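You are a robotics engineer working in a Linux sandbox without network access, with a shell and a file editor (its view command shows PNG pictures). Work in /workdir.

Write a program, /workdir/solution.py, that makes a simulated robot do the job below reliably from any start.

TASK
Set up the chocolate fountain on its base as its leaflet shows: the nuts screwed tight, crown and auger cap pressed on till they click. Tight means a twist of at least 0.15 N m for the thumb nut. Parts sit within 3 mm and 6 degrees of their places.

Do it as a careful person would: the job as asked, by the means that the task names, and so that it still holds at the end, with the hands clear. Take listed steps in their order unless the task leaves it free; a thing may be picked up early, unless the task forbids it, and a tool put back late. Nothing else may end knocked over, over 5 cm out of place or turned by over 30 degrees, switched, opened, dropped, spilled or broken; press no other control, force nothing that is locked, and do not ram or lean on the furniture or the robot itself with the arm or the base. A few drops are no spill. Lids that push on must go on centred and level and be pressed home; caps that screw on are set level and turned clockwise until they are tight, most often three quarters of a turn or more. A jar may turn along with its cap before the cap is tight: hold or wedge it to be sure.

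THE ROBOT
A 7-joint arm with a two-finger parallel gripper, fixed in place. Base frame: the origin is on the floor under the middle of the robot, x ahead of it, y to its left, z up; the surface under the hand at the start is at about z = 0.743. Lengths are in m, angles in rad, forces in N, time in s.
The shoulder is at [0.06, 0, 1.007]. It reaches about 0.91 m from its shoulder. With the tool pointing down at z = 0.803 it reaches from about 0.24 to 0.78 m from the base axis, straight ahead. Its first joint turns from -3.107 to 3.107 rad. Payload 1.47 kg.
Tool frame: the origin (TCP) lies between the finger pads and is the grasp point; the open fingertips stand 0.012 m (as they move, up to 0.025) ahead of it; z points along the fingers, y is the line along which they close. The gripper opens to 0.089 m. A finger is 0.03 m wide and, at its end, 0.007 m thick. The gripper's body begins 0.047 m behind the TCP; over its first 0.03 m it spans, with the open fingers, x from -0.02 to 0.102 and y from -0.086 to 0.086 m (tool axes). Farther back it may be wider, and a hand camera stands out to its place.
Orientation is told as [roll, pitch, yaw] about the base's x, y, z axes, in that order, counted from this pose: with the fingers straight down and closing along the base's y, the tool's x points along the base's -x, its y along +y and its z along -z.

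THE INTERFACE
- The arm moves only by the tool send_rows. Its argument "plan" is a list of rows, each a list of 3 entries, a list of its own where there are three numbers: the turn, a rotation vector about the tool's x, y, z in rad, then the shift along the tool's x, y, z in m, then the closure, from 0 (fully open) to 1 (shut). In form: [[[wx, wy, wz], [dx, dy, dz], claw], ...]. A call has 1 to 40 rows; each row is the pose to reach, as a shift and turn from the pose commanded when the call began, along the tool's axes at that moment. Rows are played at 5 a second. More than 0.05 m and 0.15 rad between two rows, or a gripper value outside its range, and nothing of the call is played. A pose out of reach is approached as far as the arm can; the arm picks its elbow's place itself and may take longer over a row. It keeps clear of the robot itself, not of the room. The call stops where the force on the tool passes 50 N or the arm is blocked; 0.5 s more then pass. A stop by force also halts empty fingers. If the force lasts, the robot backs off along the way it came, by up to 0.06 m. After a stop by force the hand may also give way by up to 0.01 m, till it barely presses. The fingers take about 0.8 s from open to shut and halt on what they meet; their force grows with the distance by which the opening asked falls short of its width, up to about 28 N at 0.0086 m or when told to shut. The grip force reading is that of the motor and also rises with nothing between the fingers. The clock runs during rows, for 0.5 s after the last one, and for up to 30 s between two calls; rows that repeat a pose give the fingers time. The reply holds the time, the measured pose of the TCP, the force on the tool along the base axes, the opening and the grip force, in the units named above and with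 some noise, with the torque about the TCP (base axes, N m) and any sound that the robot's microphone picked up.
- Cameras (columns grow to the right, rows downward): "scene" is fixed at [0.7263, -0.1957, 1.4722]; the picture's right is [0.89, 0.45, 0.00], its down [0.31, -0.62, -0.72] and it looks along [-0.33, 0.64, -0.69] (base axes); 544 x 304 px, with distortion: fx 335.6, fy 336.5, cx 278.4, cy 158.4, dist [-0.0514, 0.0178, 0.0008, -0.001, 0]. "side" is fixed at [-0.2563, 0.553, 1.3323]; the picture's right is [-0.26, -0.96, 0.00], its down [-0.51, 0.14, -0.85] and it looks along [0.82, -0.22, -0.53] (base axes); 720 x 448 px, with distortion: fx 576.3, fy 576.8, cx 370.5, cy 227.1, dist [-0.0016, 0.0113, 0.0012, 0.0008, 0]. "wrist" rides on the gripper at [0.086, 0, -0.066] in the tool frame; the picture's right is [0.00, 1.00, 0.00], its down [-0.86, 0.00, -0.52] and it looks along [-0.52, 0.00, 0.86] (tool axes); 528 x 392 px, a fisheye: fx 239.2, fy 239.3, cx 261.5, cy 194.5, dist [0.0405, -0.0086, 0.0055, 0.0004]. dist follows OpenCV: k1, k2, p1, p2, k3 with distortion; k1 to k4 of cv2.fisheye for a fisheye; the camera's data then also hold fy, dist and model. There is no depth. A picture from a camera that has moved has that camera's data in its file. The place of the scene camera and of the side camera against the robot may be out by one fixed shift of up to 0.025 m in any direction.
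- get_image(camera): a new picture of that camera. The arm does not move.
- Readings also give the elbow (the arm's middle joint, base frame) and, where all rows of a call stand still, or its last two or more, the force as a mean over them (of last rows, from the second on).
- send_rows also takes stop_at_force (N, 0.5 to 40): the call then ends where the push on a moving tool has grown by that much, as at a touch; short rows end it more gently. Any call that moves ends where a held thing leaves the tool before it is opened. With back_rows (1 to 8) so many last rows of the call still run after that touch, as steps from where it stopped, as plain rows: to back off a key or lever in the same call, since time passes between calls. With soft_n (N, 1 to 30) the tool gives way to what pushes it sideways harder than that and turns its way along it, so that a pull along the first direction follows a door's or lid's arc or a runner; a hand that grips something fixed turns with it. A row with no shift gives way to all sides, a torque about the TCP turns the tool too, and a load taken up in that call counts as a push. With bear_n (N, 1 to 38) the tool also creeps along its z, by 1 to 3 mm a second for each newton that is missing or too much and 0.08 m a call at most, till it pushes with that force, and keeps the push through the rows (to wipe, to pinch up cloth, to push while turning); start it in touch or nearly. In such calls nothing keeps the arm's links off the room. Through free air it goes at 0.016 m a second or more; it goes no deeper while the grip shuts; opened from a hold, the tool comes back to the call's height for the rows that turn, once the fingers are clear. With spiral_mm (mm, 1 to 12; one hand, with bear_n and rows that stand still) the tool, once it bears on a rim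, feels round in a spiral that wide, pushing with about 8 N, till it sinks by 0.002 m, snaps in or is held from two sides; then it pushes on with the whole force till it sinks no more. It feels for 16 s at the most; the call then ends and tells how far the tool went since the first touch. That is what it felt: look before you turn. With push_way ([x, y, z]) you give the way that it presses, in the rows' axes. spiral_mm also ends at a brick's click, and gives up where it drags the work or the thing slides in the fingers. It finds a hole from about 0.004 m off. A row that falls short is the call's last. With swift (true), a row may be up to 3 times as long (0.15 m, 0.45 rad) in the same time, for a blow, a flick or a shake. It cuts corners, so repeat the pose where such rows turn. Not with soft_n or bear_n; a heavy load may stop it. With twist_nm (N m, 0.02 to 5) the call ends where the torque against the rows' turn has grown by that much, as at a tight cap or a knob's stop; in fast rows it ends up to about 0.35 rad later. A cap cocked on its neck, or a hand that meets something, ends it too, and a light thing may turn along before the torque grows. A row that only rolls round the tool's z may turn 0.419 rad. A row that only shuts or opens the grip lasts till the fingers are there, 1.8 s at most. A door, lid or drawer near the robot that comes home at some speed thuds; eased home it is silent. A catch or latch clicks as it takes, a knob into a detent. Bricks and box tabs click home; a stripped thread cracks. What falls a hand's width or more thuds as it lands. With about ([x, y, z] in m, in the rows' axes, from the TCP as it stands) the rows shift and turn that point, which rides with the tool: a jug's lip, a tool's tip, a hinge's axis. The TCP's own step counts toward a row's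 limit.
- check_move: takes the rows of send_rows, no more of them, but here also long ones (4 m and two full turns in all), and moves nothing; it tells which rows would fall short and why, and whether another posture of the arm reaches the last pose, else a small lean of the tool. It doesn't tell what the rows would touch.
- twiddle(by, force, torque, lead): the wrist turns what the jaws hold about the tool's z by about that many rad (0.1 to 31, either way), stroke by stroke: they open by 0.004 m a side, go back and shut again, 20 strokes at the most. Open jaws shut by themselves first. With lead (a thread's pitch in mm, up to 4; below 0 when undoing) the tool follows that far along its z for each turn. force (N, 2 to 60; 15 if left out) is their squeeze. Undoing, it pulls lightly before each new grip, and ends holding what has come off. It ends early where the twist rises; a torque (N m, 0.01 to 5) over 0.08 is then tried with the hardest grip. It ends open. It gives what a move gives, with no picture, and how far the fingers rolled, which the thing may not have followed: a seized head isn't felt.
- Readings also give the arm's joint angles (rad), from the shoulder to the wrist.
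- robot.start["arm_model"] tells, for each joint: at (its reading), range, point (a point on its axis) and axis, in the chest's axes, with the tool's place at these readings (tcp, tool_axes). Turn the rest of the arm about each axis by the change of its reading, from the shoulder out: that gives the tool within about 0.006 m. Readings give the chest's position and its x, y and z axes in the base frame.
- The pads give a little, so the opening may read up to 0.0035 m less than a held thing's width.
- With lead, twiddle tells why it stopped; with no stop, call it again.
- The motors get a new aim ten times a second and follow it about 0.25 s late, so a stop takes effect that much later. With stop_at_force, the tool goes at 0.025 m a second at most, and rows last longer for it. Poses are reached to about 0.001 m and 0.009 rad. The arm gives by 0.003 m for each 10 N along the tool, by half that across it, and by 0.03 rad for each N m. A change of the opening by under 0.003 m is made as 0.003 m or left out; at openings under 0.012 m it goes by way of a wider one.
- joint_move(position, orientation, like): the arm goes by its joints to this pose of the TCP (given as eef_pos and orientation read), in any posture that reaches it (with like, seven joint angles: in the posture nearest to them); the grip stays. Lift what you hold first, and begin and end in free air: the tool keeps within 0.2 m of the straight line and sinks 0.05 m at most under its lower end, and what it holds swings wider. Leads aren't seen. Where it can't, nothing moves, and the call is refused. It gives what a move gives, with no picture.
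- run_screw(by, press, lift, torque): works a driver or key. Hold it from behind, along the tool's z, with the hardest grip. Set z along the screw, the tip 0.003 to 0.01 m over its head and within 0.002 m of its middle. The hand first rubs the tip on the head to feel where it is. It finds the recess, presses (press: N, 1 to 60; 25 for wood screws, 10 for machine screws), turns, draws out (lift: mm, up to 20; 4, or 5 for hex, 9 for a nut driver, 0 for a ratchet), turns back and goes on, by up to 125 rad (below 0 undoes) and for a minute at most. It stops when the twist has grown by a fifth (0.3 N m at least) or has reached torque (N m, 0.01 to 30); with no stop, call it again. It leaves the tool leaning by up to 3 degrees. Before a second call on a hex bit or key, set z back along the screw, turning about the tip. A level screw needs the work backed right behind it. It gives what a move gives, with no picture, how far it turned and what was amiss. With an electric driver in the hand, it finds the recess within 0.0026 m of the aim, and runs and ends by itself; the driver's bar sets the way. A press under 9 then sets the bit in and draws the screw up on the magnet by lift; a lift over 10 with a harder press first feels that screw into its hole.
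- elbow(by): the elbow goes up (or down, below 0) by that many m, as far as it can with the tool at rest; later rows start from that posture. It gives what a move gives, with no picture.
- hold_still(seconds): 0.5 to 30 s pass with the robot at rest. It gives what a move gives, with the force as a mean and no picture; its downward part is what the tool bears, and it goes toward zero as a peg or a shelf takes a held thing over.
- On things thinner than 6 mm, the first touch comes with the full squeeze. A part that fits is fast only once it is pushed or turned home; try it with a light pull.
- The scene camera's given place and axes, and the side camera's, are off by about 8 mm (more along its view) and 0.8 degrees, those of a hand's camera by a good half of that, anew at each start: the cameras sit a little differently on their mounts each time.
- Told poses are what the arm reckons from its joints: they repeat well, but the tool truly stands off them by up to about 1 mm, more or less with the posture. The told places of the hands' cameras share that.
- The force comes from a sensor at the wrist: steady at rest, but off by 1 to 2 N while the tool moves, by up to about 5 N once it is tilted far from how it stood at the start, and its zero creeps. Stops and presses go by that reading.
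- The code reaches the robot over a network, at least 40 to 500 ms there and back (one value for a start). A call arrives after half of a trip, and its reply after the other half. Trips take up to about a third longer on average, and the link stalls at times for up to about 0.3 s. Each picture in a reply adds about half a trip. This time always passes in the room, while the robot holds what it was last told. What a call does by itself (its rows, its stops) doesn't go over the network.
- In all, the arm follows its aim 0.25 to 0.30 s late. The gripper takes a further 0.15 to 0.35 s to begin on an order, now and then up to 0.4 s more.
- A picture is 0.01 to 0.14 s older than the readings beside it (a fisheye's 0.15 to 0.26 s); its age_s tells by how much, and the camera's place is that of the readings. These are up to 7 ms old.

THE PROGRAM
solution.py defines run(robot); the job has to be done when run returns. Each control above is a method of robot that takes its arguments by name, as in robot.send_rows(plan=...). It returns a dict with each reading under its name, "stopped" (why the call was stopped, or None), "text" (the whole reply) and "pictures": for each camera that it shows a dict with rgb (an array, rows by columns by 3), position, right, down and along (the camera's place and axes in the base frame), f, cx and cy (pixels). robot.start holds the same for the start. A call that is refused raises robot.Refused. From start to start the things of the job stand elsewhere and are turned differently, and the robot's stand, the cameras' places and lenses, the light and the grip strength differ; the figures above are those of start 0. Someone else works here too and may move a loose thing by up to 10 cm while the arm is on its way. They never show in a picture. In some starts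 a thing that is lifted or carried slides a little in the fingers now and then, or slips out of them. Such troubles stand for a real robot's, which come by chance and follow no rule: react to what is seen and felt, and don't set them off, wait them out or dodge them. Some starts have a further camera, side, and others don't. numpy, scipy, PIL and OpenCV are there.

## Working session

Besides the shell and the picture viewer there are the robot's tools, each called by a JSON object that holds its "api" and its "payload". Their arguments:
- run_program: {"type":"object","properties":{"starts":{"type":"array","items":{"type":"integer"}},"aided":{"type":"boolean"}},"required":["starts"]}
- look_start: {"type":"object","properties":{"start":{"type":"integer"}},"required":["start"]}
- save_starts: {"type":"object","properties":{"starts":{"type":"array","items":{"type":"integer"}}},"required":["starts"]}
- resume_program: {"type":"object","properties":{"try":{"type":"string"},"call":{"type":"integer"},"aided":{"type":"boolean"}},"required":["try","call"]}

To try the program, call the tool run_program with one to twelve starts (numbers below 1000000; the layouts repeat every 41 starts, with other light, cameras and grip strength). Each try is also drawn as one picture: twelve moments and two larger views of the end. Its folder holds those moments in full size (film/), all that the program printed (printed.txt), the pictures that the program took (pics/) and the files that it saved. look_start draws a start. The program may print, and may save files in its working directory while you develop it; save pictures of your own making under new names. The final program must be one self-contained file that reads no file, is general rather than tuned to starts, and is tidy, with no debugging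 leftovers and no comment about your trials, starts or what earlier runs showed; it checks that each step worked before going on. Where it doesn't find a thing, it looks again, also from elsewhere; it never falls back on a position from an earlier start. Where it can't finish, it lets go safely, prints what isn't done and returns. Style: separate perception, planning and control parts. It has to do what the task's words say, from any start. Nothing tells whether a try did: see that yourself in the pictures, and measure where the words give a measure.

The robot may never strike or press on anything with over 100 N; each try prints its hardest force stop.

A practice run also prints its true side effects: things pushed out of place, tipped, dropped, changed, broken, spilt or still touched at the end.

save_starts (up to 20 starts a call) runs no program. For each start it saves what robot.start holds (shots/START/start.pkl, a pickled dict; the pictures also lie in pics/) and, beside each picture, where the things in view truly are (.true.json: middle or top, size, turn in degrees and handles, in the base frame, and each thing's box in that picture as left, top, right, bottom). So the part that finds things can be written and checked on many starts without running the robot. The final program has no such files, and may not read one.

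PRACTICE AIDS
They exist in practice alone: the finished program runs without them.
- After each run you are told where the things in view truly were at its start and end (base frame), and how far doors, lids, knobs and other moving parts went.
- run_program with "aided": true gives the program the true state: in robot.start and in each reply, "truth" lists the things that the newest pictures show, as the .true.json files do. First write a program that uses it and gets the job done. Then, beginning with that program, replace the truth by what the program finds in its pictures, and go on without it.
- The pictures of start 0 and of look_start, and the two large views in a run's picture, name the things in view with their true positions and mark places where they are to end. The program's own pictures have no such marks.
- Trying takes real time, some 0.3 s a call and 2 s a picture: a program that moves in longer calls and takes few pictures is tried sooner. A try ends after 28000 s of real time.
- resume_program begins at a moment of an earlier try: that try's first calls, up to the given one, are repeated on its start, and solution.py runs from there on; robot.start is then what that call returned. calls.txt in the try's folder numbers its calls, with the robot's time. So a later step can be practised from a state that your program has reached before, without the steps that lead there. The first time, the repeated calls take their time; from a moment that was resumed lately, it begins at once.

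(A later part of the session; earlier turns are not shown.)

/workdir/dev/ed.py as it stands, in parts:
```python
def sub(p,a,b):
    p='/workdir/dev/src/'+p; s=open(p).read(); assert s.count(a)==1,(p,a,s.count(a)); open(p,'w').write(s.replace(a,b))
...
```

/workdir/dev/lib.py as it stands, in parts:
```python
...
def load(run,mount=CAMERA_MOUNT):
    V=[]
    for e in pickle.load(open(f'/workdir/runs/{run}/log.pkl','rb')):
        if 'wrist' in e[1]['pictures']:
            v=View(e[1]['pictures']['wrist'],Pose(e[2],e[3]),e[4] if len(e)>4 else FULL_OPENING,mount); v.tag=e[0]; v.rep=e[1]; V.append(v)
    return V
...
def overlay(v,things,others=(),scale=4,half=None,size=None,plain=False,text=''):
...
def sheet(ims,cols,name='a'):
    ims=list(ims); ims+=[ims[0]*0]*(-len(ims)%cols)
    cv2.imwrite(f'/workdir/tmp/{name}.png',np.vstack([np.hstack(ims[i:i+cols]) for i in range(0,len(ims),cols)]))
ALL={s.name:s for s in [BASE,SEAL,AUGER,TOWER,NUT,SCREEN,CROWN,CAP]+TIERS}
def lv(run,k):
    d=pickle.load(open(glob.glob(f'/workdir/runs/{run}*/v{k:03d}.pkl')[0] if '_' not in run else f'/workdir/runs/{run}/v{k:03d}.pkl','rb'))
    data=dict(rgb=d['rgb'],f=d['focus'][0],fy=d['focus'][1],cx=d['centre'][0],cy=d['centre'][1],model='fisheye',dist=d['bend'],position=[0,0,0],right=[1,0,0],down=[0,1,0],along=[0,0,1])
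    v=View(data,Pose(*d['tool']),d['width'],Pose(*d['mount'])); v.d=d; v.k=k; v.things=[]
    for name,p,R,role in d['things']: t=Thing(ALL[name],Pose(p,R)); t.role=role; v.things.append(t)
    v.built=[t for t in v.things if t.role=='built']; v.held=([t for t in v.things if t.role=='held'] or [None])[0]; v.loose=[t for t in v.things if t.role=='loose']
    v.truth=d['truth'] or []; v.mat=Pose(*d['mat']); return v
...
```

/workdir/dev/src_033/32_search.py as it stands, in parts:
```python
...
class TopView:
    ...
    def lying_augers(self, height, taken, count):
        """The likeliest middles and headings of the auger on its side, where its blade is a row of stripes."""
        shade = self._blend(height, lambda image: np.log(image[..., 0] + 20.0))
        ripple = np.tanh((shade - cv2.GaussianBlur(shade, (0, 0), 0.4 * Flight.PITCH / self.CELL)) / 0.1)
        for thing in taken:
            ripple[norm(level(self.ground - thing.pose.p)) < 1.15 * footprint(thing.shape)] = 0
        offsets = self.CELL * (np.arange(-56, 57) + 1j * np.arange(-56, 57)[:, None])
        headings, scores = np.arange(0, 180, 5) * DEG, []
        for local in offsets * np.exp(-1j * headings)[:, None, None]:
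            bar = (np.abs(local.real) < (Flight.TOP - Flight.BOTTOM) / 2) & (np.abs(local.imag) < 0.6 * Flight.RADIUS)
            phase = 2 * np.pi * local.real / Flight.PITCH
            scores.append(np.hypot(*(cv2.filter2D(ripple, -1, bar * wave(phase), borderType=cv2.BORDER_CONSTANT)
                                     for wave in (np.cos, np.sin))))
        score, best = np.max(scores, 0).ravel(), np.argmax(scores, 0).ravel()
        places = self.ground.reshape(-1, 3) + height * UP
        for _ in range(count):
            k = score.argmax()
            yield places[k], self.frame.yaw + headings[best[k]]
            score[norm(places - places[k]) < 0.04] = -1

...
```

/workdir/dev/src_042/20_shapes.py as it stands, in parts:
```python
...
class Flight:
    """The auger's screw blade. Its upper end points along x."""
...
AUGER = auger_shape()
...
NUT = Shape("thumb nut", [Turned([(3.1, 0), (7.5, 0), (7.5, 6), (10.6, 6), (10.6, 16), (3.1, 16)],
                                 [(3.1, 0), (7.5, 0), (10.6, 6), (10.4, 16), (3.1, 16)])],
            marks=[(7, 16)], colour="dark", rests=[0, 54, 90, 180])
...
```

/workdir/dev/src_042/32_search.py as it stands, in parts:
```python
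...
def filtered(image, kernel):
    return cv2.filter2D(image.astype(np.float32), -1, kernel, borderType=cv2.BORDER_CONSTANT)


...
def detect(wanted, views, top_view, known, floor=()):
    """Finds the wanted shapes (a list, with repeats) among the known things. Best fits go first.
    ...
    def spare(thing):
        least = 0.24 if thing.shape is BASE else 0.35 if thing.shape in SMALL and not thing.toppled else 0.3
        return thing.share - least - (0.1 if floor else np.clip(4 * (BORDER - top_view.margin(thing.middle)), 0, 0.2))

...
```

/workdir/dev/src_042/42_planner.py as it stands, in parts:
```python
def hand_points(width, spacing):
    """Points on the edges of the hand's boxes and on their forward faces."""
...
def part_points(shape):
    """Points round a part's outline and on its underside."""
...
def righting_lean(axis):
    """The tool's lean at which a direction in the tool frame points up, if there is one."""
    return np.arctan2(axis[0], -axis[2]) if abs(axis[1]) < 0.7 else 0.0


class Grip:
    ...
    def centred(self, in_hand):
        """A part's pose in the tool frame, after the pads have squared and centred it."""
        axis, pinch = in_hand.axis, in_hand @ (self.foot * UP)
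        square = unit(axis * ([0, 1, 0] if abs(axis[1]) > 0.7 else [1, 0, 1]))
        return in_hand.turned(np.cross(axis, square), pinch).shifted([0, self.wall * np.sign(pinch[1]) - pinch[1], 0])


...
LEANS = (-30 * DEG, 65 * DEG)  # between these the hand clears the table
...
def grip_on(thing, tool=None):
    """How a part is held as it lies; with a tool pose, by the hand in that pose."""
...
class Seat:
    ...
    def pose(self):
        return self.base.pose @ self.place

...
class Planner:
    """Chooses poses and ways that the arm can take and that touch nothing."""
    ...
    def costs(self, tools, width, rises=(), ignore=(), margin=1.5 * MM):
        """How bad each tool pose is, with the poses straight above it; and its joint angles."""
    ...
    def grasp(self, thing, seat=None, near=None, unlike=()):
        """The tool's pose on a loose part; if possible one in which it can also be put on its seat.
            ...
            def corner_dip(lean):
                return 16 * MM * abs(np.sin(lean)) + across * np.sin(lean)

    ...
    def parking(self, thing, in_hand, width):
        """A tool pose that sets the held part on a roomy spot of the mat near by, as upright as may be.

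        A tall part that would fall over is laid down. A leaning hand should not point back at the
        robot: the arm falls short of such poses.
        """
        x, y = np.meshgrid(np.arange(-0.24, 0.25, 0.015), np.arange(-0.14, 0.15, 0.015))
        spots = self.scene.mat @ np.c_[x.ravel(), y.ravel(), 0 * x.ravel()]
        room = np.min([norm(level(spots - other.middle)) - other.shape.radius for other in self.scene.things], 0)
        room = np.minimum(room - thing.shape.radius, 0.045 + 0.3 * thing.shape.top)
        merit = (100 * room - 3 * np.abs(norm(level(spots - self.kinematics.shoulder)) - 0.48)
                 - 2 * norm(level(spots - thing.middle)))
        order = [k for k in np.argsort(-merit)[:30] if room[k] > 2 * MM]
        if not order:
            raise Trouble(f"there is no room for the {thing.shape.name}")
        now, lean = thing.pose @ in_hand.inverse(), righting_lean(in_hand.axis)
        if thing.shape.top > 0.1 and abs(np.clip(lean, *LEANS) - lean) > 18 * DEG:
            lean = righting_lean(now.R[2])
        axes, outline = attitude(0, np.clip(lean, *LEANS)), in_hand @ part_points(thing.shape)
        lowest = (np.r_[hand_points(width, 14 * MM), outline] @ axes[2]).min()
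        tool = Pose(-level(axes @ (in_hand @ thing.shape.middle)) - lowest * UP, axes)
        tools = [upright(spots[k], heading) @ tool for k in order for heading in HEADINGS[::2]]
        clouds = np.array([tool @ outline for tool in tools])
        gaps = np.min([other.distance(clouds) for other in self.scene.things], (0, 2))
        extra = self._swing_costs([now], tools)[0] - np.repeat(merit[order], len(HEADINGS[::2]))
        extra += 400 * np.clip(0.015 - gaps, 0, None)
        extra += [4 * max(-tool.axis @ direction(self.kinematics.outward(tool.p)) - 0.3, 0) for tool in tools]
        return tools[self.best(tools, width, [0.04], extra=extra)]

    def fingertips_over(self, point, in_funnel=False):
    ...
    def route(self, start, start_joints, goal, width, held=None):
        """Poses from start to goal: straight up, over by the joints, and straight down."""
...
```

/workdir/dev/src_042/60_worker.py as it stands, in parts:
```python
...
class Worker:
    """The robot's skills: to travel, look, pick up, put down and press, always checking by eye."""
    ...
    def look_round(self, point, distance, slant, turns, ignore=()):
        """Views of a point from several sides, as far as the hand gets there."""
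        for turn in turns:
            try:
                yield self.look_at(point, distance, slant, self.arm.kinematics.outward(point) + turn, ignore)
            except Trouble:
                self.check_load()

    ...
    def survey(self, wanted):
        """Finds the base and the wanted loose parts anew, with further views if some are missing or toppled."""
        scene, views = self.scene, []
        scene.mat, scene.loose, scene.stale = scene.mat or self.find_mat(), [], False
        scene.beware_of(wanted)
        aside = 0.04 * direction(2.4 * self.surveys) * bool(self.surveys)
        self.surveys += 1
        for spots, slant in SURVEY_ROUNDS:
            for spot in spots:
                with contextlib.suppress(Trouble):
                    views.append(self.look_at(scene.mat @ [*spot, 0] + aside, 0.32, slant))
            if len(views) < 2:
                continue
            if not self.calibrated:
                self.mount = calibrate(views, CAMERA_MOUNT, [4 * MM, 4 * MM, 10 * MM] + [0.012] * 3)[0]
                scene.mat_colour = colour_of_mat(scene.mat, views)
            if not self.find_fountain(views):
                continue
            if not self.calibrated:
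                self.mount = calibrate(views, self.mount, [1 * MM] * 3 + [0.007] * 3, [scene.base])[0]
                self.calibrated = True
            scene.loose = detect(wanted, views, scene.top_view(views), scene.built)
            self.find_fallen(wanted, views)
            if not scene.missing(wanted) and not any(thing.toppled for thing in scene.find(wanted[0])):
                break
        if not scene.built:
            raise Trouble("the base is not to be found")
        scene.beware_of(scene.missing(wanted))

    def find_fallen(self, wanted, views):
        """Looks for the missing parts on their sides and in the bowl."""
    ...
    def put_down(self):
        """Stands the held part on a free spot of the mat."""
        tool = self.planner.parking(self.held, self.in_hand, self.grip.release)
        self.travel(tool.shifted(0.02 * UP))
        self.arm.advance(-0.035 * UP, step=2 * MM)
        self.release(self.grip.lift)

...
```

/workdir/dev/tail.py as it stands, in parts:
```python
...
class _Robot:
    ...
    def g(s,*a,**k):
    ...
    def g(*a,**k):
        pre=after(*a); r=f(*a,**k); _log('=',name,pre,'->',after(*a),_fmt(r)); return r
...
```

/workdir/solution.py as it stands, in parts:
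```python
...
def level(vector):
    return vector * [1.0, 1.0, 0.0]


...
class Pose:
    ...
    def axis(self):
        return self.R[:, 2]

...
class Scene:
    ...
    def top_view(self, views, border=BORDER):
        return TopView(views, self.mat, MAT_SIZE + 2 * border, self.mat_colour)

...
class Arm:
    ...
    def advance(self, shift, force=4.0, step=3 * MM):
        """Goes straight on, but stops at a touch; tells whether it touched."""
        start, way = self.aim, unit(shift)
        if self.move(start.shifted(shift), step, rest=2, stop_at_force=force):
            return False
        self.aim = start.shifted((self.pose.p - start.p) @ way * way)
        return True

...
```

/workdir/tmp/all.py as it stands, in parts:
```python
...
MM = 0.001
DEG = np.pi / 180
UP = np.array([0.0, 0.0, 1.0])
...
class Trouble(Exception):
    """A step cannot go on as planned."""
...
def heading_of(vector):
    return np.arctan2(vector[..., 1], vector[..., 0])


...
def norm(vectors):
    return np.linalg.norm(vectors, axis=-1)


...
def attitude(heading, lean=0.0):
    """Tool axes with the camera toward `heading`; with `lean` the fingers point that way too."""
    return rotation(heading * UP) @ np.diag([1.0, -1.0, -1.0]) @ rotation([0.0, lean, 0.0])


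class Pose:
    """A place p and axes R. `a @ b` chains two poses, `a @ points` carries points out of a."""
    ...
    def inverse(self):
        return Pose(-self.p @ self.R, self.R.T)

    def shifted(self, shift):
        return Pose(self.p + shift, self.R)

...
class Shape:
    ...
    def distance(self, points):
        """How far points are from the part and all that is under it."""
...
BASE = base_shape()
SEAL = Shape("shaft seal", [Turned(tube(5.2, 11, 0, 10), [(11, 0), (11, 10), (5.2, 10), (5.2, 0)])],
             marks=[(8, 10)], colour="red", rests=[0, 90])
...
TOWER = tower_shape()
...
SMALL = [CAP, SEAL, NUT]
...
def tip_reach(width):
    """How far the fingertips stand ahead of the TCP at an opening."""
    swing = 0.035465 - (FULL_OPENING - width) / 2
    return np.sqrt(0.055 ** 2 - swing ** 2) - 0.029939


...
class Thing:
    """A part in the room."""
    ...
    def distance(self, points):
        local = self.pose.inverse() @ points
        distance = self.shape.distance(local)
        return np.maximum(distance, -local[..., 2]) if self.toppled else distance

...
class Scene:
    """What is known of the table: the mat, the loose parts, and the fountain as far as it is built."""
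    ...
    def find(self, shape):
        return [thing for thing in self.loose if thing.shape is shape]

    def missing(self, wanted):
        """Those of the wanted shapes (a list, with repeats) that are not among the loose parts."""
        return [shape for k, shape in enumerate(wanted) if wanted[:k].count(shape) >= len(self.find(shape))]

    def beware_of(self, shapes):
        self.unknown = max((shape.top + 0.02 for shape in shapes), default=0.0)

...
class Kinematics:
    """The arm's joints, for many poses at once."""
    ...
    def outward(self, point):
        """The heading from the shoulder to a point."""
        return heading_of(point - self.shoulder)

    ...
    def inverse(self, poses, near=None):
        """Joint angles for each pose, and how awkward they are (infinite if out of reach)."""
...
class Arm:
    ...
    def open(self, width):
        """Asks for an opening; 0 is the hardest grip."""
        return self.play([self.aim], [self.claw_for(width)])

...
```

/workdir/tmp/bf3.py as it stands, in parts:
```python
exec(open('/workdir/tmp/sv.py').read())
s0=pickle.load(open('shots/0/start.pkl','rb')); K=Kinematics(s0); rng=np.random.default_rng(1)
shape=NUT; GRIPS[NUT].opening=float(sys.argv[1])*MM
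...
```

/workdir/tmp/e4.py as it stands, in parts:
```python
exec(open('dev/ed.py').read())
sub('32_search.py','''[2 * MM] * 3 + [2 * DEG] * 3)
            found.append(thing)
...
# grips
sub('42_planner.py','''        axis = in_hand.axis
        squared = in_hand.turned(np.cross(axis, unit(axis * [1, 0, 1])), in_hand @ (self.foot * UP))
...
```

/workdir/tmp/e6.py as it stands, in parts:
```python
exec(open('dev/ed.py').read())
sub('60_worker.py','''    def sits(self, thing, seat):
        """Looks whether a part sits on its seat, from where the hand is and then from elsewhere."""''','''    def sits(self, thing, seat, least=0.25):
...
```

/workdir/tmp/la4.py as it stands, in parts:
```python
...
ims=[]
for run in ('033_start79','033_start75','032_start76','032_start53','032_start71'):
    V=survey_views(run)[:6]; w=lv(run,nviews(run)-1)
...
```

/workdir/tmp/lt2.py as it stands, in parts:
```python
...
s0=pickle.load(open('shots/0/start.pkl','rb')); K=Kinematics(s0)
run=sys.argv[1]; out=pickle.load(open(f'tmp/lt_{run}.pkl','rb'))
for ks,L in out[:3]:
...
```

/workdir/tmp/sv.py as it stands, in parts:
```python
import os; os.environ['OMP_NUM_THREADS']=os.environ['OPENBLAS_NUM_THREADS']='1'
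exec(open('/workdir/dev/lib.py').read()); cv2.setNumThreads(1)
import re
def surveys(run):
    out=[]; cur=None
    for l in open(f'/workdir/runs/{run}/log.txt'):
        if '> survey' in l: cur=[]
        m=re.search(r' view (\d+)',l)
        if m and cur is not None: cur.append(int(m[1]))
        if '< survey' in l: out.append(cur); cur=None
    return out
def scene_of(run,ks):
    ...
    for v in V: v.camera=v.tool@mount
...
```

```bash
cd /workdir && python3 - <<'EOF'
import glob,re,numpy as np
up=[];fal=[]
for f in glob.glob('runs/0[34]*_start*/log.txt'):
    if f.split('/')[1]<'031': continue
    first=True
    for l in open(f):
        if '< survey' in l:
            m=re.search(r'<tower \[([^\]]*)\] t([\d.]+) y\S+ s([\d.]+)>',l)
            if m and float(m[2])<30 and float(m[1].split()[2])<760: (up if first else fal).append((float(m[3]),f.split('/')[1]))
            first=False
print(len(up),sorted(up)[:8]); print(len(fal),sorted(fal)[:14])
EOF
W=260 dev/L 042_start415 | grep "survey\|TROUBLE\|GONE\|<tower" | grep -v "fit_held" | sed -e 's/<\(base\|shaft\|auger\|crumb\|small\|large\|thumb\|crown\)[^>]*>//g' | sed -n '3,24p' | cut -c1-170; W=200 dev/L 042_start436 | grep "TROUBLE\|seal" | sed -e 's/<\(base\|tower\|auger\|crumb\|small\|large\|thumb\|crown\)[^>]*>//g' | cut -c1-150 | head -24; grep -o "<shaft seal[^>]*>" runs/042_start436/log.txt | uniq | tail -8
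```

```text
69 [(0.43, '041_start315'), (0.48, '031_start36'), (0.49, '039_start85'), (0.5, '041_start287'), (0.5, '042_start412'), (0.51, '033_start76'), (0.52, '041_start290'), (0.53, '035_start200')]
79 [(0.35, '041_start321'), (0.46, '031_start36'), (0.48, '033_start76'), (0.48, '041_start315'), (0.49, '039_start84'), (0.49, '041_start315'), (0.5, '039_start84'), (0.5, '039_start84'), (0.51, '039_start84'), (0.52, '032_start53'), (0.52, '039_start84'), (0.52, '039_start84'), (0.52, '039_start84'), (0.53, '039_start84')]
 91 189.4 > pick <tower [347. 548. 743.4] t0.2 y-56.1 s0.54> seat[535. 384.7 815.7]
 96 199.1 = refit <tower [347. 548. 743.4] t0.2 y-56.1 s0.54> -> <tower [347.7 548.4 744. ] t0.3 y-56.5 s0.51> True
 99 203.4 = refit <tower [347.7 548.4 744. ] t0.3 y-56.5 s0.51> -> <tower [347.5 548.3 743.3] t0.3 y-56.5 s0.53> True
 108 222.6 TROUBLE bring the tower left the fingers
 111 227.3 > survey [tower thumb nut thumb nut thumb nut crumb screen largest tier large tier small tier smallest tier crown auger cap]
 147 324.1 < survey [     <largest
 147 324.1 > pick <tower [346.6 476.2 779.2] t97.6 y-39.5 s0.36> seat[535.7 384.5 815.1]
 153 369.3 = refit <tower [346.6 476.2 779.2] t97.6 y-39.5 s0.36> -> <tower [346.9 474.7 779.7] t97.7 y-39.5 s0.35> True
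 158 383.4 = refit <tower [346.9 474.7 779.7] t97.7 y-39.5 s0.35> -> <tower [345.7 475.8 779.9] t99.0 y-39.6 s0.38> True
 161 388.0 = refit <tower [345.7 475.8 779.9] t99.0 y-39.6 s0.38> -> <tower [345.9 476. 779.8] t98.9 y-39.7 s0.41> True
 171 409.4 > survey [tower thumb nut thumb nut thumb nut crumb screen largest tier large tier small tier smallest tier crown auger cap]
 204 500.4 < survey [     <smallest
 204 500.4 > pick <tower [409.1 506.9 778.2] t97.2 y-39.4 s0.41> seat[535.6 384.4 814.9]
 207 536.9 = refit <tower [409.1 506.9 778.2] t97.2 y-39.4 s0.41> -> <tower [408.9 507. 778.9] t97.4 y-39.4 s0.38> True
 212 552.0 = refit <tower [408.9 507. 778.9] t97.4 y-39.4 s0.38> -> <tower [408.7 506.8 779. ] t97.7 y-39.5 s0.45> True
 215 556.4 = refit <tower [408.7 506.8 779. ] t97.7 y-39.5 s0.45> -> <tower [409.1 506.4 778.7] t97.6 y-39.6 s0.52> True
 225 577.4 > survey [tower thumb nut thumb nut thumb nut crumb screen largest tier large tier small tier smallest tier crown auger cap]
 266 674.8 < survey [     <largest
 266 674.8 TROUBLE fit_next the tower is not to be found
 269 709.4 > survey [tower thumb nut thumb nut thumb nut crumb screen largest tier large tier small tier smallest tier crown auger cap]
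 291 776.4 = GONE <tower [545.7 69.6 745.2] t5.8 y-29.7 s0.32>
 304 799.9 < survey [     <smallest
 0 0.0 > survey [shaft seal auger tower thumb nut thumb nut thumb nut crumb screen largest tier large tier small tier smallest tier crown auger cap]
 22 39.2 > pick <shaft seal [351.1 290. 744.3] t1.2 s0.83> seat[534.9 313. 815.5]
 27 83.2 = refit <shaft seal [351.1 290. 744.3] t1.2 s0.83> -> <shaft seal [351.4 290. 744.1] t1.7 s0.82> True
 30 87.9 = refit <shaft seal [351.4 290. 744.1] t1.7 s0.82> -> <shaft seal [351.4 290. 744.1] t1.7 s0.00> False
 30 87.9 TROUBLE pick the shaft seal is no longer where it was
 33 93.7 > survey [shaft seal auger tower thumb nut thumb nut thumb nut crumb screen largest tier large tier small tier smallest tier crown auger cap]
 67 193.4 > pick <shaft seal [321.7 225.8 743.4] t1.5 s0.81> seat[534.9 312.7 815. ]
 72 236.3 = refit <shaft seal [321.7 225.8 743.4] t1.5 s0.81> -> <shaft seal [322.2 226.2 743.5] t1.6 s0.82> True
 75 240.8 = refit <shaft seal [322.2 226.2 743.5] t1.6 s0.82> -> <shaft seal [322.1 226.1 743.4] t1.5 s0.70> True
 82 254.8 = fit_held <shaft seal [322.5 226.3 783.3] t1.4 s0.70> -> <shaft seal [322. 227.8 780.6] t5.2 s0.55> 0.5458
 84 260.6 CHAOS ('shaft seal', 13) 6 of 11
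 85 262.0 TROUBLE bring the shaft seal left the fingers
 89 266.2 = fit_held <shaft seal [506.3 307.1 876.4] t0.7 s0.55> -> <shaft seal [506.3 307.2 876.5] t0.8 s0.07> 0.0713
 99 296.2 > survey [shaft seal auger tower thumb nut thumb nut thumb nut crumb screen largest tier large tier small tier smallest tier crown auger cap
 138 403.1 > pick <shaft seal [465.5 294.5 821.1] t32.5 s0.70> seat[535. 312.8 815.4]
 141 439.1 = refit <shaft seal [465.5 294.5 821.1] t32.5 s0.70> -> <shaft seal [465.2 294. 820.9] t34.6 s0.52> True
 141 439.1 TROUBLE pick the hand cannot get at the toppled shaft seal
 144 445.4 > survey [shaft seal auger tower thumb nut thumb nut thumb nut crumb screen largest tier large tier small tier smallest tier crown auger ca
 177 534.7 > pick <shaft seal [465.5 294.2 821.4] t33.6 s0.63> seat[535.1 312.9 815.6]
 180 570.5 = refit <shaft seal [465.5 294.2 821.4] t33.6 s0.63> -> <shaft seal [465.5 294.4 821.7] t41.3 s0.62> True
 180 570.5 TROUBLE pick the hand cannot get at the toppled shaft seal
 183 576.6 > survey [shaft seal auger tower thumb nut thumb nut thumb nut crumb screen largest tier large tier small tier smallest tier crown auger ca
 220 684.4 > pick <shaft seal [465.8 294.1 820.6] t33.0 s0.59> seat[535.2 312.8 814.8]
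 223 722.2 = refit <shaft seal [465.8 294.1 820.6] t33.0 s0.59> -> <shaft seal [466. 294.2 820.4] t33.7 s0.68> True
<shaft seal [465.2 294.  820.9] t34.6 s0.52>
<shaft seal [465.5 294.2 821.4] t33.6 s0.63>
<shaft seal [465.5 294.4 821.7] t41.3 s0.62>
<shaft seal [465.8 294.1 820.6] t33.0 s0.59>
<shaft seal [466.  294.2 820.4] t33.7 s0.68>
<shaft seal [465.4 294.5 821.1] t32.7 s0.67>
<shaft seal [464.4 294.2 820.8] t33.8 s0.52>
<shaft seal [465.6 295.2 818.9] t28.1 s0.52>
```

```bash
cd /workdir && python3 - <<'EOF'
exec(open('/workdir/tmp/sv.py').read())
ims=[]
for run,name in (('042_start436','shaft seal'),('042_start403','shaft seal'),('042_start400','large tier')):
    ks=surveys(run)[-1]; V=[lv(run,k) for k in ks]; tr=[t for v in V for t in v.truth if t['name']==name][-1]; c=np.array(tr['centre']); print(run,c,tr['tilt'])
    for v in sorted(V,key=lambda v:norm(v.camera.p-c))[:4]:
        ims.append(overlay(v,[Thing(SEAL,Pose(c))],[],size=260,plain=True,half=45 if name[0]=='s' else 110,text=run[-3:]))
sheet(ims,4)
EOF
```

```text
042_start436 [0.47 0.3  0.82] 33
042_start403 [0.46 0.23 0.75] 0
042_start400 [0.54 0.34 0.85] 171
```

View /workdir/tmp/a.png

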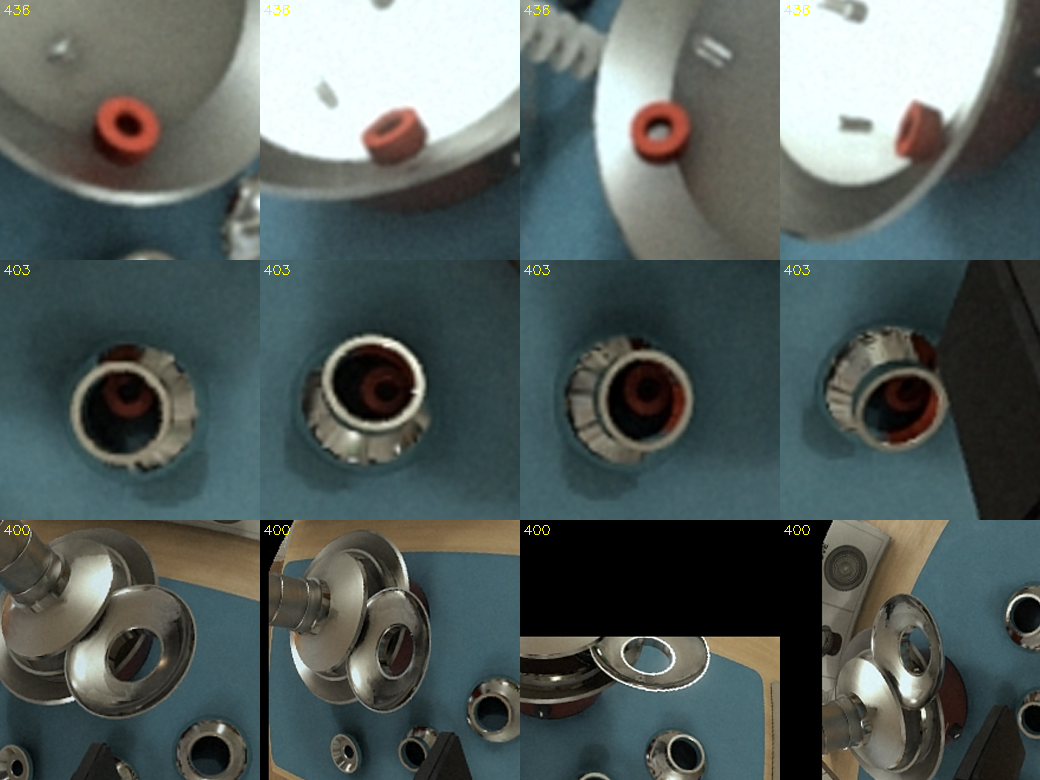

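```bash
cd /workdir && python3 - <<'EOF'
exec(open('dev/ed.py').read())
sub('32_search.py',"least = 0.24 if thing.shape is BASE else 0.35 if thing.shape in SMALL and not thing.toppled else 0.3",
 "least = {BASE: 0.24, TOWER: 0.37}.get(thing.shape, 0.35 if thing.shape in SMALL and not thing.toppled else 0.3)")
sub('60_worker.py','''            raise Trouble("the base is not to be found")
        scene.beware_of(scene.missing(wanted))
''','''            raise Trouble("the base is not to be found")
        scene.stale = False
        scene.beware_of(scene.missing(wanted))
''')
P='42_planner.py'
sub(P,'''        A tall part that would fall over is laid down. A leaning hand should not point back at the
        robot: the arm falls short of such poses.
''','''        A tall part that would fall over is laid down, such that the next grasp can stand it up.
        A leaning hand should not point back at the robot: the arm falls short of such poses.
''')
sub(P,'''        if thing.shape.top > 0.1 and abs(np.clip(lean, *LEANS) - lean) > 18 * DEG:
            lean = righting_lean(now.R[2])
        axes, outline = attitude(0, np.clip(lean, *LEANS)), in_hand @ part_points(thing.shape)
''','''        lay_down = thing.shape.top > 0.1 and abs(np.clip(lean, *LEANS) - lean) > 18 * DEG
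        axes = attitude(0, np.clip(righting_lean(now.R[2]) if lay_down else lean, *LEANS))
        outline = in_hand @ part_points(thing.shape)
''')
sub(P,'''        return tools[self.best(tools, width, [0.04], extra=extra)]
''','''        if lay_down:
            regrasps = [Pose(tool.p + 5 * MM * UP, attitude(heading_of(tool.R @ in_hand.axis), LEANS[0])) for tool in tools]
            extra += np.minimum(self.costs(regrasps, width + 6 * MM, [0.04, 0.07])[0], 20)
        return tools[self.best(tools, width, [0.04], extra=extra)]
''')
EOF
cat > tmp/lt3.py <<'EOF'
exec(open('/workdir/tmp/sv.py').read())
s0=pickle.load(open('shots/0/start.pkl','rb')); K=Kinematics(s0)
hd=lambda T:'%s h%.0f/%.0f'%(np.round(T.p*1e3),(heading_of(T.R[:,1])+np.pi/2)/DEG,righting_lean(T.R[2])/DEG)
for run,i in (('042_start401',1),('042_start401',3),('042_start415',1),('042_start415',2),('041_start321',None)):
    if i is None:
        ks,L=pickle.load(open(f'tmp/lt_{run}.pkl','rb'))[1]; V,sc,wanted=scene_of(run,ks); sc.loose=[Thing(ALL[n],Pose(p,R)) for n,p,R in L]
    else:
        v=lv(run,surveys(run)[i][-1]+1); sc=Scene(); sc.mat=v.mat; sc.built=v.built; sc.loose=v.loose
    P=Planner(K,sc); th=sc.find(TOWER)[0]; print(run,f(th),'axis %.0f out %.0f'%(heading_of(th.pose.axis)/DEG,K.outward(th.middle)/DEG))
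    for _ in range(3):
        try:
            tool=P.grasp(th); g=grip_on(th,tool); ih=g.centred(tool.inverse()@th.pose); sc.loose.remove(th); th.pose=th.pose.shifted(0.04*UP)
            pk=P.parking(th,ih,g.release); up=tool.shifted(0.04*UP); r=P.route(up,K.inverse([up])[0][0],pk.shifted(0.02*UP),g.width,th)
            th.pose=pk@ih; sc.loose.append(th)
            print('   grasp',hd(tool),'right %.0f'%(righting_lean(ih.axis)/DEG),'park',hd(pk),f(th),'axis %.0f'%(heading_of(th.pose.axis)/DEG),len(r))
            if not th.toppled: break
        except Trouble as e: print('  ',e); break
EOF
cat > tmp/ws.py <<'EOF'
exec(open('/workdir/tmp/sv.py').read())
s0=pickle.load(open('shots/0/start.pkl','rb')); K=Kinematics(s0)
run='042_start436'; v=lv(run,surveys(run)[2][-1]+1); sc=Scene(); sc.mat=v.mat; sc.built=v.built; sc.loose=v.loose; th=sc.find(SEAL)[0]; print(f(th))
for op in (35,29):
  pts=hand_points(op*MM,5*MM)
  for deep in (3,1,-1):
    row=[]
    for lean in (15,30,45,55):
        best=-99
        for turn in (0,180):
          for ac in (-10,-8,0,7,10):
            l=lean if turn else -lean
            axes=attitude(heading_of(th.pose.axis)+turn*DEG,l*DEG); T=Pose(th.middle-axes@[ac*MM,0,tip_reach(.022)-deep*MM],axes)
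            if np.isfinite(K.inverse([T])[1][0]): best=max(best,sc.distance(T@pts,[th]).min()*1e3)
        row.append(best)
    print(op,deep,np.round(row,1))
EOF
(python3 tmp/lt3.py > tmp/o1.txt 2>&1 &  python3 tmp/ws.py > tmp/o2.txt 2>&1; wait); cut -c1-200 tmp/o1.txt tmp/o2.txt | head -40; W=400 dev/L 042_start415 | grep "TROUBLE\|pick <tower\|put_down\|DONE 3" | cut -c1-140 | sed -n '8,20p'
```

```text
042_start401 tower [491 515 767] t97 s0.00 axis 118 out 50
   grasp [488. 519. 780.] h118/-10 right 87 park [454. 583. 806.] h180/-10 tower [459 583 793] t97 s0.00 axis 180 12
   grasp [451. 583. 802.] h180/-28 right 69 park [461. 573. 834.] h100/65 tower [459 583 826] t4 s0.00 axis 100 22
042_start401 tower [460 585 768] t96 s0.00 axis 160 out 56
   grasp [455. 587. 780.] h160/-10 right 86 park [454. 583. 807.] h180/-10 tower [459 583 794] t96 s0.00 axis 180 6
   grasp [451. 583. 803.] h180/-28 right 68 park [461. 573. 833.] h100/65 tower [459 583 825] t3 s0.00 axis 100 22
042_start415 tower [286 526 769] t98 s0.00 axis 140 out 67
   grasp [284. 528. 783.] h140/0 right 98 park [347. 555. 806.] h180/0 tower [350 555 792] t98 s0.00 axis 180 9
   grasp [341. 555. 801.] h180/-28 right 70 park [355. 547. 835.] h120/65 tower [350 555 827] t5 s0.00 axis 120 23
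042_start415 tower [349 557 768] t97 s0.00 axis 141 out 63
   grasp [345. 560. 781.] h141/-10 right 87 park [345. 555. 805.] h180/-10 tower [350 555 793] t97 s0.00 axis 180 9
   grasp [342. 555. 802.] h180/-28 right 69 park [355. 547. 834.] h120/65 tower [350 555 826] t4 s0.00 axis 120 23
041_start321 tower [589 482 766] t97 s0.00 axis 1 out 42
   grasp [588. 481. 782.] h-14/15 right 113 park [486. 526. 808.] h-40/15 tower [487 525 792] t97 s0.00 axis -40 7
   grasp [493. 520. 801.] h-40/-28 right 69 park [477. 525. 834.] h0/65 tower [487 525 826] t4 s0.00 axis 0 22
shaft seal [468 296 825] t32 s0.00
35 3 [ -6.4  -5.   -5.8 -99. ]
35 1 [ -4.2  -3.   -6.4 -99. ]
35 -1 [ -2.8  -2.2  -6.3 -99. ]
29 3 [ -5.   -5.   -5.8 -99. ]
29 1 [ -3.6  -3.6  -6.4 -99. ]
29 -1 [ -1.4  -2.   -6.3 -99. ]
 225 577.4 < put_down cpu1
 266 674.8 TROUBLE fit_next the tower is not to be found
 304 799.9 > pick <tower [408.6 505.2 778.1] t97.1 y-40.8 s0.38> seat[535.5 384.9 815.2]
 307 836.7 TROUBLE pick a tall part is no longer where it was
 345 935.6 > pick <tower [408.8 505. 779. ] t97.6 y-40.5 s0.38> seat[535.4 384.6 814.7]
 370 1015.0 > put_down
 374 1025.6 < put_down cpu1
 410 1122.1 > pick <tower [409.9 505.8 778.1] t97.0 y-40.8 s0.40> seat[535.4 384.9 814.6]
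 428 1190.8 > put_down
 432 1201.4 < put_down cpu1
 472 1305.4 > pick <tower [410.6 506.4 778.7] t97.1 y-39.9 s0.38> seat[535.3 384.5 814.6]
 491 1380.1 > put_down
 495 1390.6 < put_down cpu1
```

```bash
cd /workdir && python3 - <<'EOF'
exec(open('dev/ed.py').read())
sub('60_worker.py',"self.arm.advance(-0.035 * UP, step=2 * MM)","self.arm.advance(-0.06 * UP, step=2 * MM)")
sub('60_worker.py','"""Stands the held part on a free spot of the mat."""','"""Sets the held part on a free spot of the mat, by touch."""')
EOF
rm -rf dev/src_043; cp -r dev/src dev/src_043; dev/build.sh final; python3 tmp/names.py solution.py; awk 'length>124{print FILENAME": "FNR": "length}' dev/src/*.py; grep -n -i "chaos\|pickle\|open(\"\|open('\|debug\|trial\|truth\|print(" solution.py; cat tmp/verify.py | head -40; head -c 600 runs/042_start418/calls.txt
```

```text
2678 solution.py
undefined set()
unused defs []
self attrs never set set()
attrs never read set()
top names unused []
dev/src/20_shapes.py: 143: 126
dev/src/32_search.py: 117: 128
dev/src/32_search.py: 127: 128
dev/src/42_planner.py: 289: 126
dev/src/42_planner.py: 295: 127
dev/src/60_worker.py: 357: 130
817:            free[norm(level(self.ground - thing.pose.p)) < 1.15 * footprint(thing.shape)] = 0
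843:def footprint(shape):
852:        return np.abs(gap - SCREEN.radius) < 0.5 * footprint(shape)
853:    return gap < footprint(thing.shape) + 0.5 * footprint(shape)
2388:                print(f"Once more: {trouble}.")
2676:        print(f"Stopped: {trouble}. Not done: {', '.join(shape.name for shape in job.left)}.")
import sys,glob,re,pickle,numpy as np
for d in sorted(glob.glob(f'runs/{sys.argv[1]}_start*')):
    L=open(d+'/log.txt').read()
    tw=[sum(sorted(eval(m))[-3:])/3 for m in re.findall(r'< tighten True h[\d.]+ (\[[^\]]*\])',L)]
    seal=re.findall(r'= fit_seated <shaft seal .*?-> <shaft seal \[([-\d. ]+)\] t([\d.]+) s([\d.]+)',L)[-1]
    snaps=len(re.findall(r'heard[^\n]*(?:snap|click)',L)); thud=len(re.findall('thud',L)); crack=len(re.findall('crack',L))
    F=max(np.linalg.norm(np.array(m.split(),float)) for m in re.findall(r' F \[([-\d. ]+)\]',L))
    print(d[5:],'done',re.findall(r'DONE (\d+)',L)[-1],'twists',np.round(tw,2),'seal z',seal[0].split()[2],'t',seal[1],'snaps',snaps,'thuds',thud,'cracks',crack,'maxF %.0f'%F)
1 6.4 s send_rows
2 7.7 s elbow
3 8.7 s hold_still
4 8.8 s get_image
5 13.6 s send_rows
6 15.2 s elbow
7 16.3 s hold_still
8 16.3 s get_image
9 17.5 s elbow
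10 22.3 s send_rows
11 23.5 s hold_still
12 23.6 s get_image
13 26.6 s send_rows
14 27.6 s hold_still
15 27.6 s get_image
16 30.8 s send_rows
17 31.8 s hold_still
18 31.9 s get_image
19 36.5 s send_rows
20 37.5 s hold_still
21 37.6 s get_image
22 74.2 s send_rows
23 78.8 s send_rows
24 80.6 s send_rows
25 81.6 s hold_still
26 81.7 s get_image
27 84.1 s send_rows
28 85.2 s hold_still
29 85.2 s get_image
30 87.4 s send_rows
31 89.4 s send_ro
```

```bash
cd /workdir && for p in "20_shapes.py 143" "32_search.py 117" "32_search.py 127" "42_planner.py 289" "42_planner.py 295" "60_worker.py 357"; do set -- $p; sed -n "$2,$(($2+1))p" dev/src/$1; done; awk 'length>120{c++} END{print c}' solution.py
```

```text
            distance = np.minimum(distance, np.maximum(norm(level(points - stud.at)) - radius - 1 * MM, points[..., 2] - top))
        return distance
            return np.hypot(*(filtered(ripple, bar * wave(2 * np.pi * local.real / Flight.PITCH)) for wave in (np.cos, np.sin)))

            return np.min([filtered(lengthwise, 1.0 * (np.abs(side * local.imag - 0.016) < 0.014) * (np.abs(local.real) < 0.07))
                           for side in (-1, 1)], 0)
            axes, deep = attitude(heading_of(pose.axis) + turn, lean), min((height - corner_dip(lean)) / np.cos(lean), 9 * MM)
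            if deep > 1 * MM:
                extra.append((unrighted + 8 * abs(axis[1]) if abs(axis[1]) < 0.7 else 40 - 20 * abs(axis[1]) - deep / (3 * MM))
                             + abs(norm(waist - pose.p) - MM * waists[0]) / 0.04)
        further = self.look_round(top, 0.2, 55 * DEG, (-50 * DEG, 50 * DEG), [thing] if thing.shape is NUT else self.scene.things)
        for view in itertools.chain([self.look()], further):
19
```

```bash
cd /workdir && python3 tmp/lt3.py > tmp/ref.txt 2>&1; python3 - <<'EOF'
exec(open('dev/ed.py').read())
sub('20_shapes.py','''            distance = np.minimum(distance, np.maximum(norm(level(points - stud.at)) - radius - 1 * MM, points[..., 2] - top))
''','''            beside = norm(level(points - stud.at)) - radius - 1 * MM
            distance = np.minimum(distance, np.maximum(beside, points[..., 2] - top))
''')
sub('32_search.py','''            return np.hypot(*(filtered(ripple, bar * wave(2 * np.pi * local.real / Flight.PITCH)) for wave in (np.cos, np.sin)))
''','''            phase = 2 * np.pi * local.real / Flight.PITCH
            return np.hypot(filtered(ripple, bar * np.cos(phase)), filtered(ripple, bar * np.sin(phase)))
''')
sub('32_search.py','''            return np.min([filtered(lengthwise, 1.0 * (np.abs(side * local.imag - 0.016) < 0.014) * (np.abs(local.real) < 0.07))
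                           for side in (-1, 1)], 0)
''','''            halves = [(np.abs(side * local.imag - 0.016) < 0.014) & (np.abs(local.real) < 0.07) for side in (-1, 1)]
            return np.min([filtered(lengthwise, 1.0 * half) for half in halves], 0)
''')
sub('42_planner.py','''            axes, deep = attitude(heading_of(pose.axis) + turn, lean), min((height - corner_dip(lean)) / np.cos(lean), 9 * MM)
''','''            axes = attitude(heading_of(pose.axis) + turn, lean)
            deep = min((height - corner_dip(lean)) / np.cos(lean), 9 * MM)
''')
sub('42_planner.py','''                extra.append((unrighted + 8 * abs(axis[1]) if abs(axis[1]) < 0.7 else 40 - 20 * abs(axis[1]) - deep / (3 * MM))
                             + abs(norm(waist - pose.p) - MM * waists[0]) / 0.04)
''','''                askew = abs(axis[1])
                awkward = unrighted + 8 * askew if askew < 0.7 else 40 - 20 * askew - deep / (3 * MM)
                extra.append(awkward + abs(norm(waist - pose.p) - MM * waists[0]) / 0.04)
''')
sub('60_worker.py','''        further = self.look_round(top, 0.2, 55 * DEG, (-50 * DEG, 50 * DEG), [thing] if thing.shape is NUT else self.scene.things)
''','''        ignored = [thing] if thing.shape is NUT else self.scene.things
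        further = self.look_round(top, 0.2, 55 * DEG, (-50 * DEG, 50 * DEG), ignored)
''')
EOF
(python3 tmp/lt3.py > tmp/new.txt 2>&1 & timeout 400 python3 - <<'EOF'
exec(open('/workdir/tmp/sv.py').read())
run='042_start401'; ks=surveys(run)[2]; V,sc,wanted=scene_of(run,ks); sc.loose=detect(wanted,V,sc.top_view(V),sc.built); W=Worker.__new__(Worker); W.scene=sc; W.find_fallen(wanted,V); print([f(t) for t in sc.find(TOWER)],sc.missing(wanted))
run='032_start76'; ks=surveys(run)[1]; V,sc,wanted=scene_of(run,ks); sc.loose=detect(wanted,V,sc.top_view(V),sc.built); W.scene=sc; W.find_fallen(wanted,V); print([f(t) for t in sc.find(AUGER)],sc.missing(wanted))
EOF
wait); cmp tmp/ref.txt tmp/new.txt && echo same; rm -rf dev/src_043; cp -r dev/src dev/src_043; dev/build.sh final; python3 tmp/names.py solution.py; cp solution.py dev/final_043.py; tail -12 solution.py
```

```text
['tower [460 585 766] t97 s0.48'] []
['auger [572  68 755] t92 s0.44'] []
same
2683 solution.py
undefined set()
unused defs []
self attrs never set set()
attrs never read set()
top names unused []
                return
            self.turn_base(angle, home.p - nearer * unit(outward))


def run(robot):
    job = Job(robot)
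    try:
        job.run()
    except Trouble as trouble:
        print(f"Stopped: {trouble}. Not done: {', '.join(shape.name for shape in job.left)}.")
    with contextlib.suppress(Trouble):
        job.withdraw()
```

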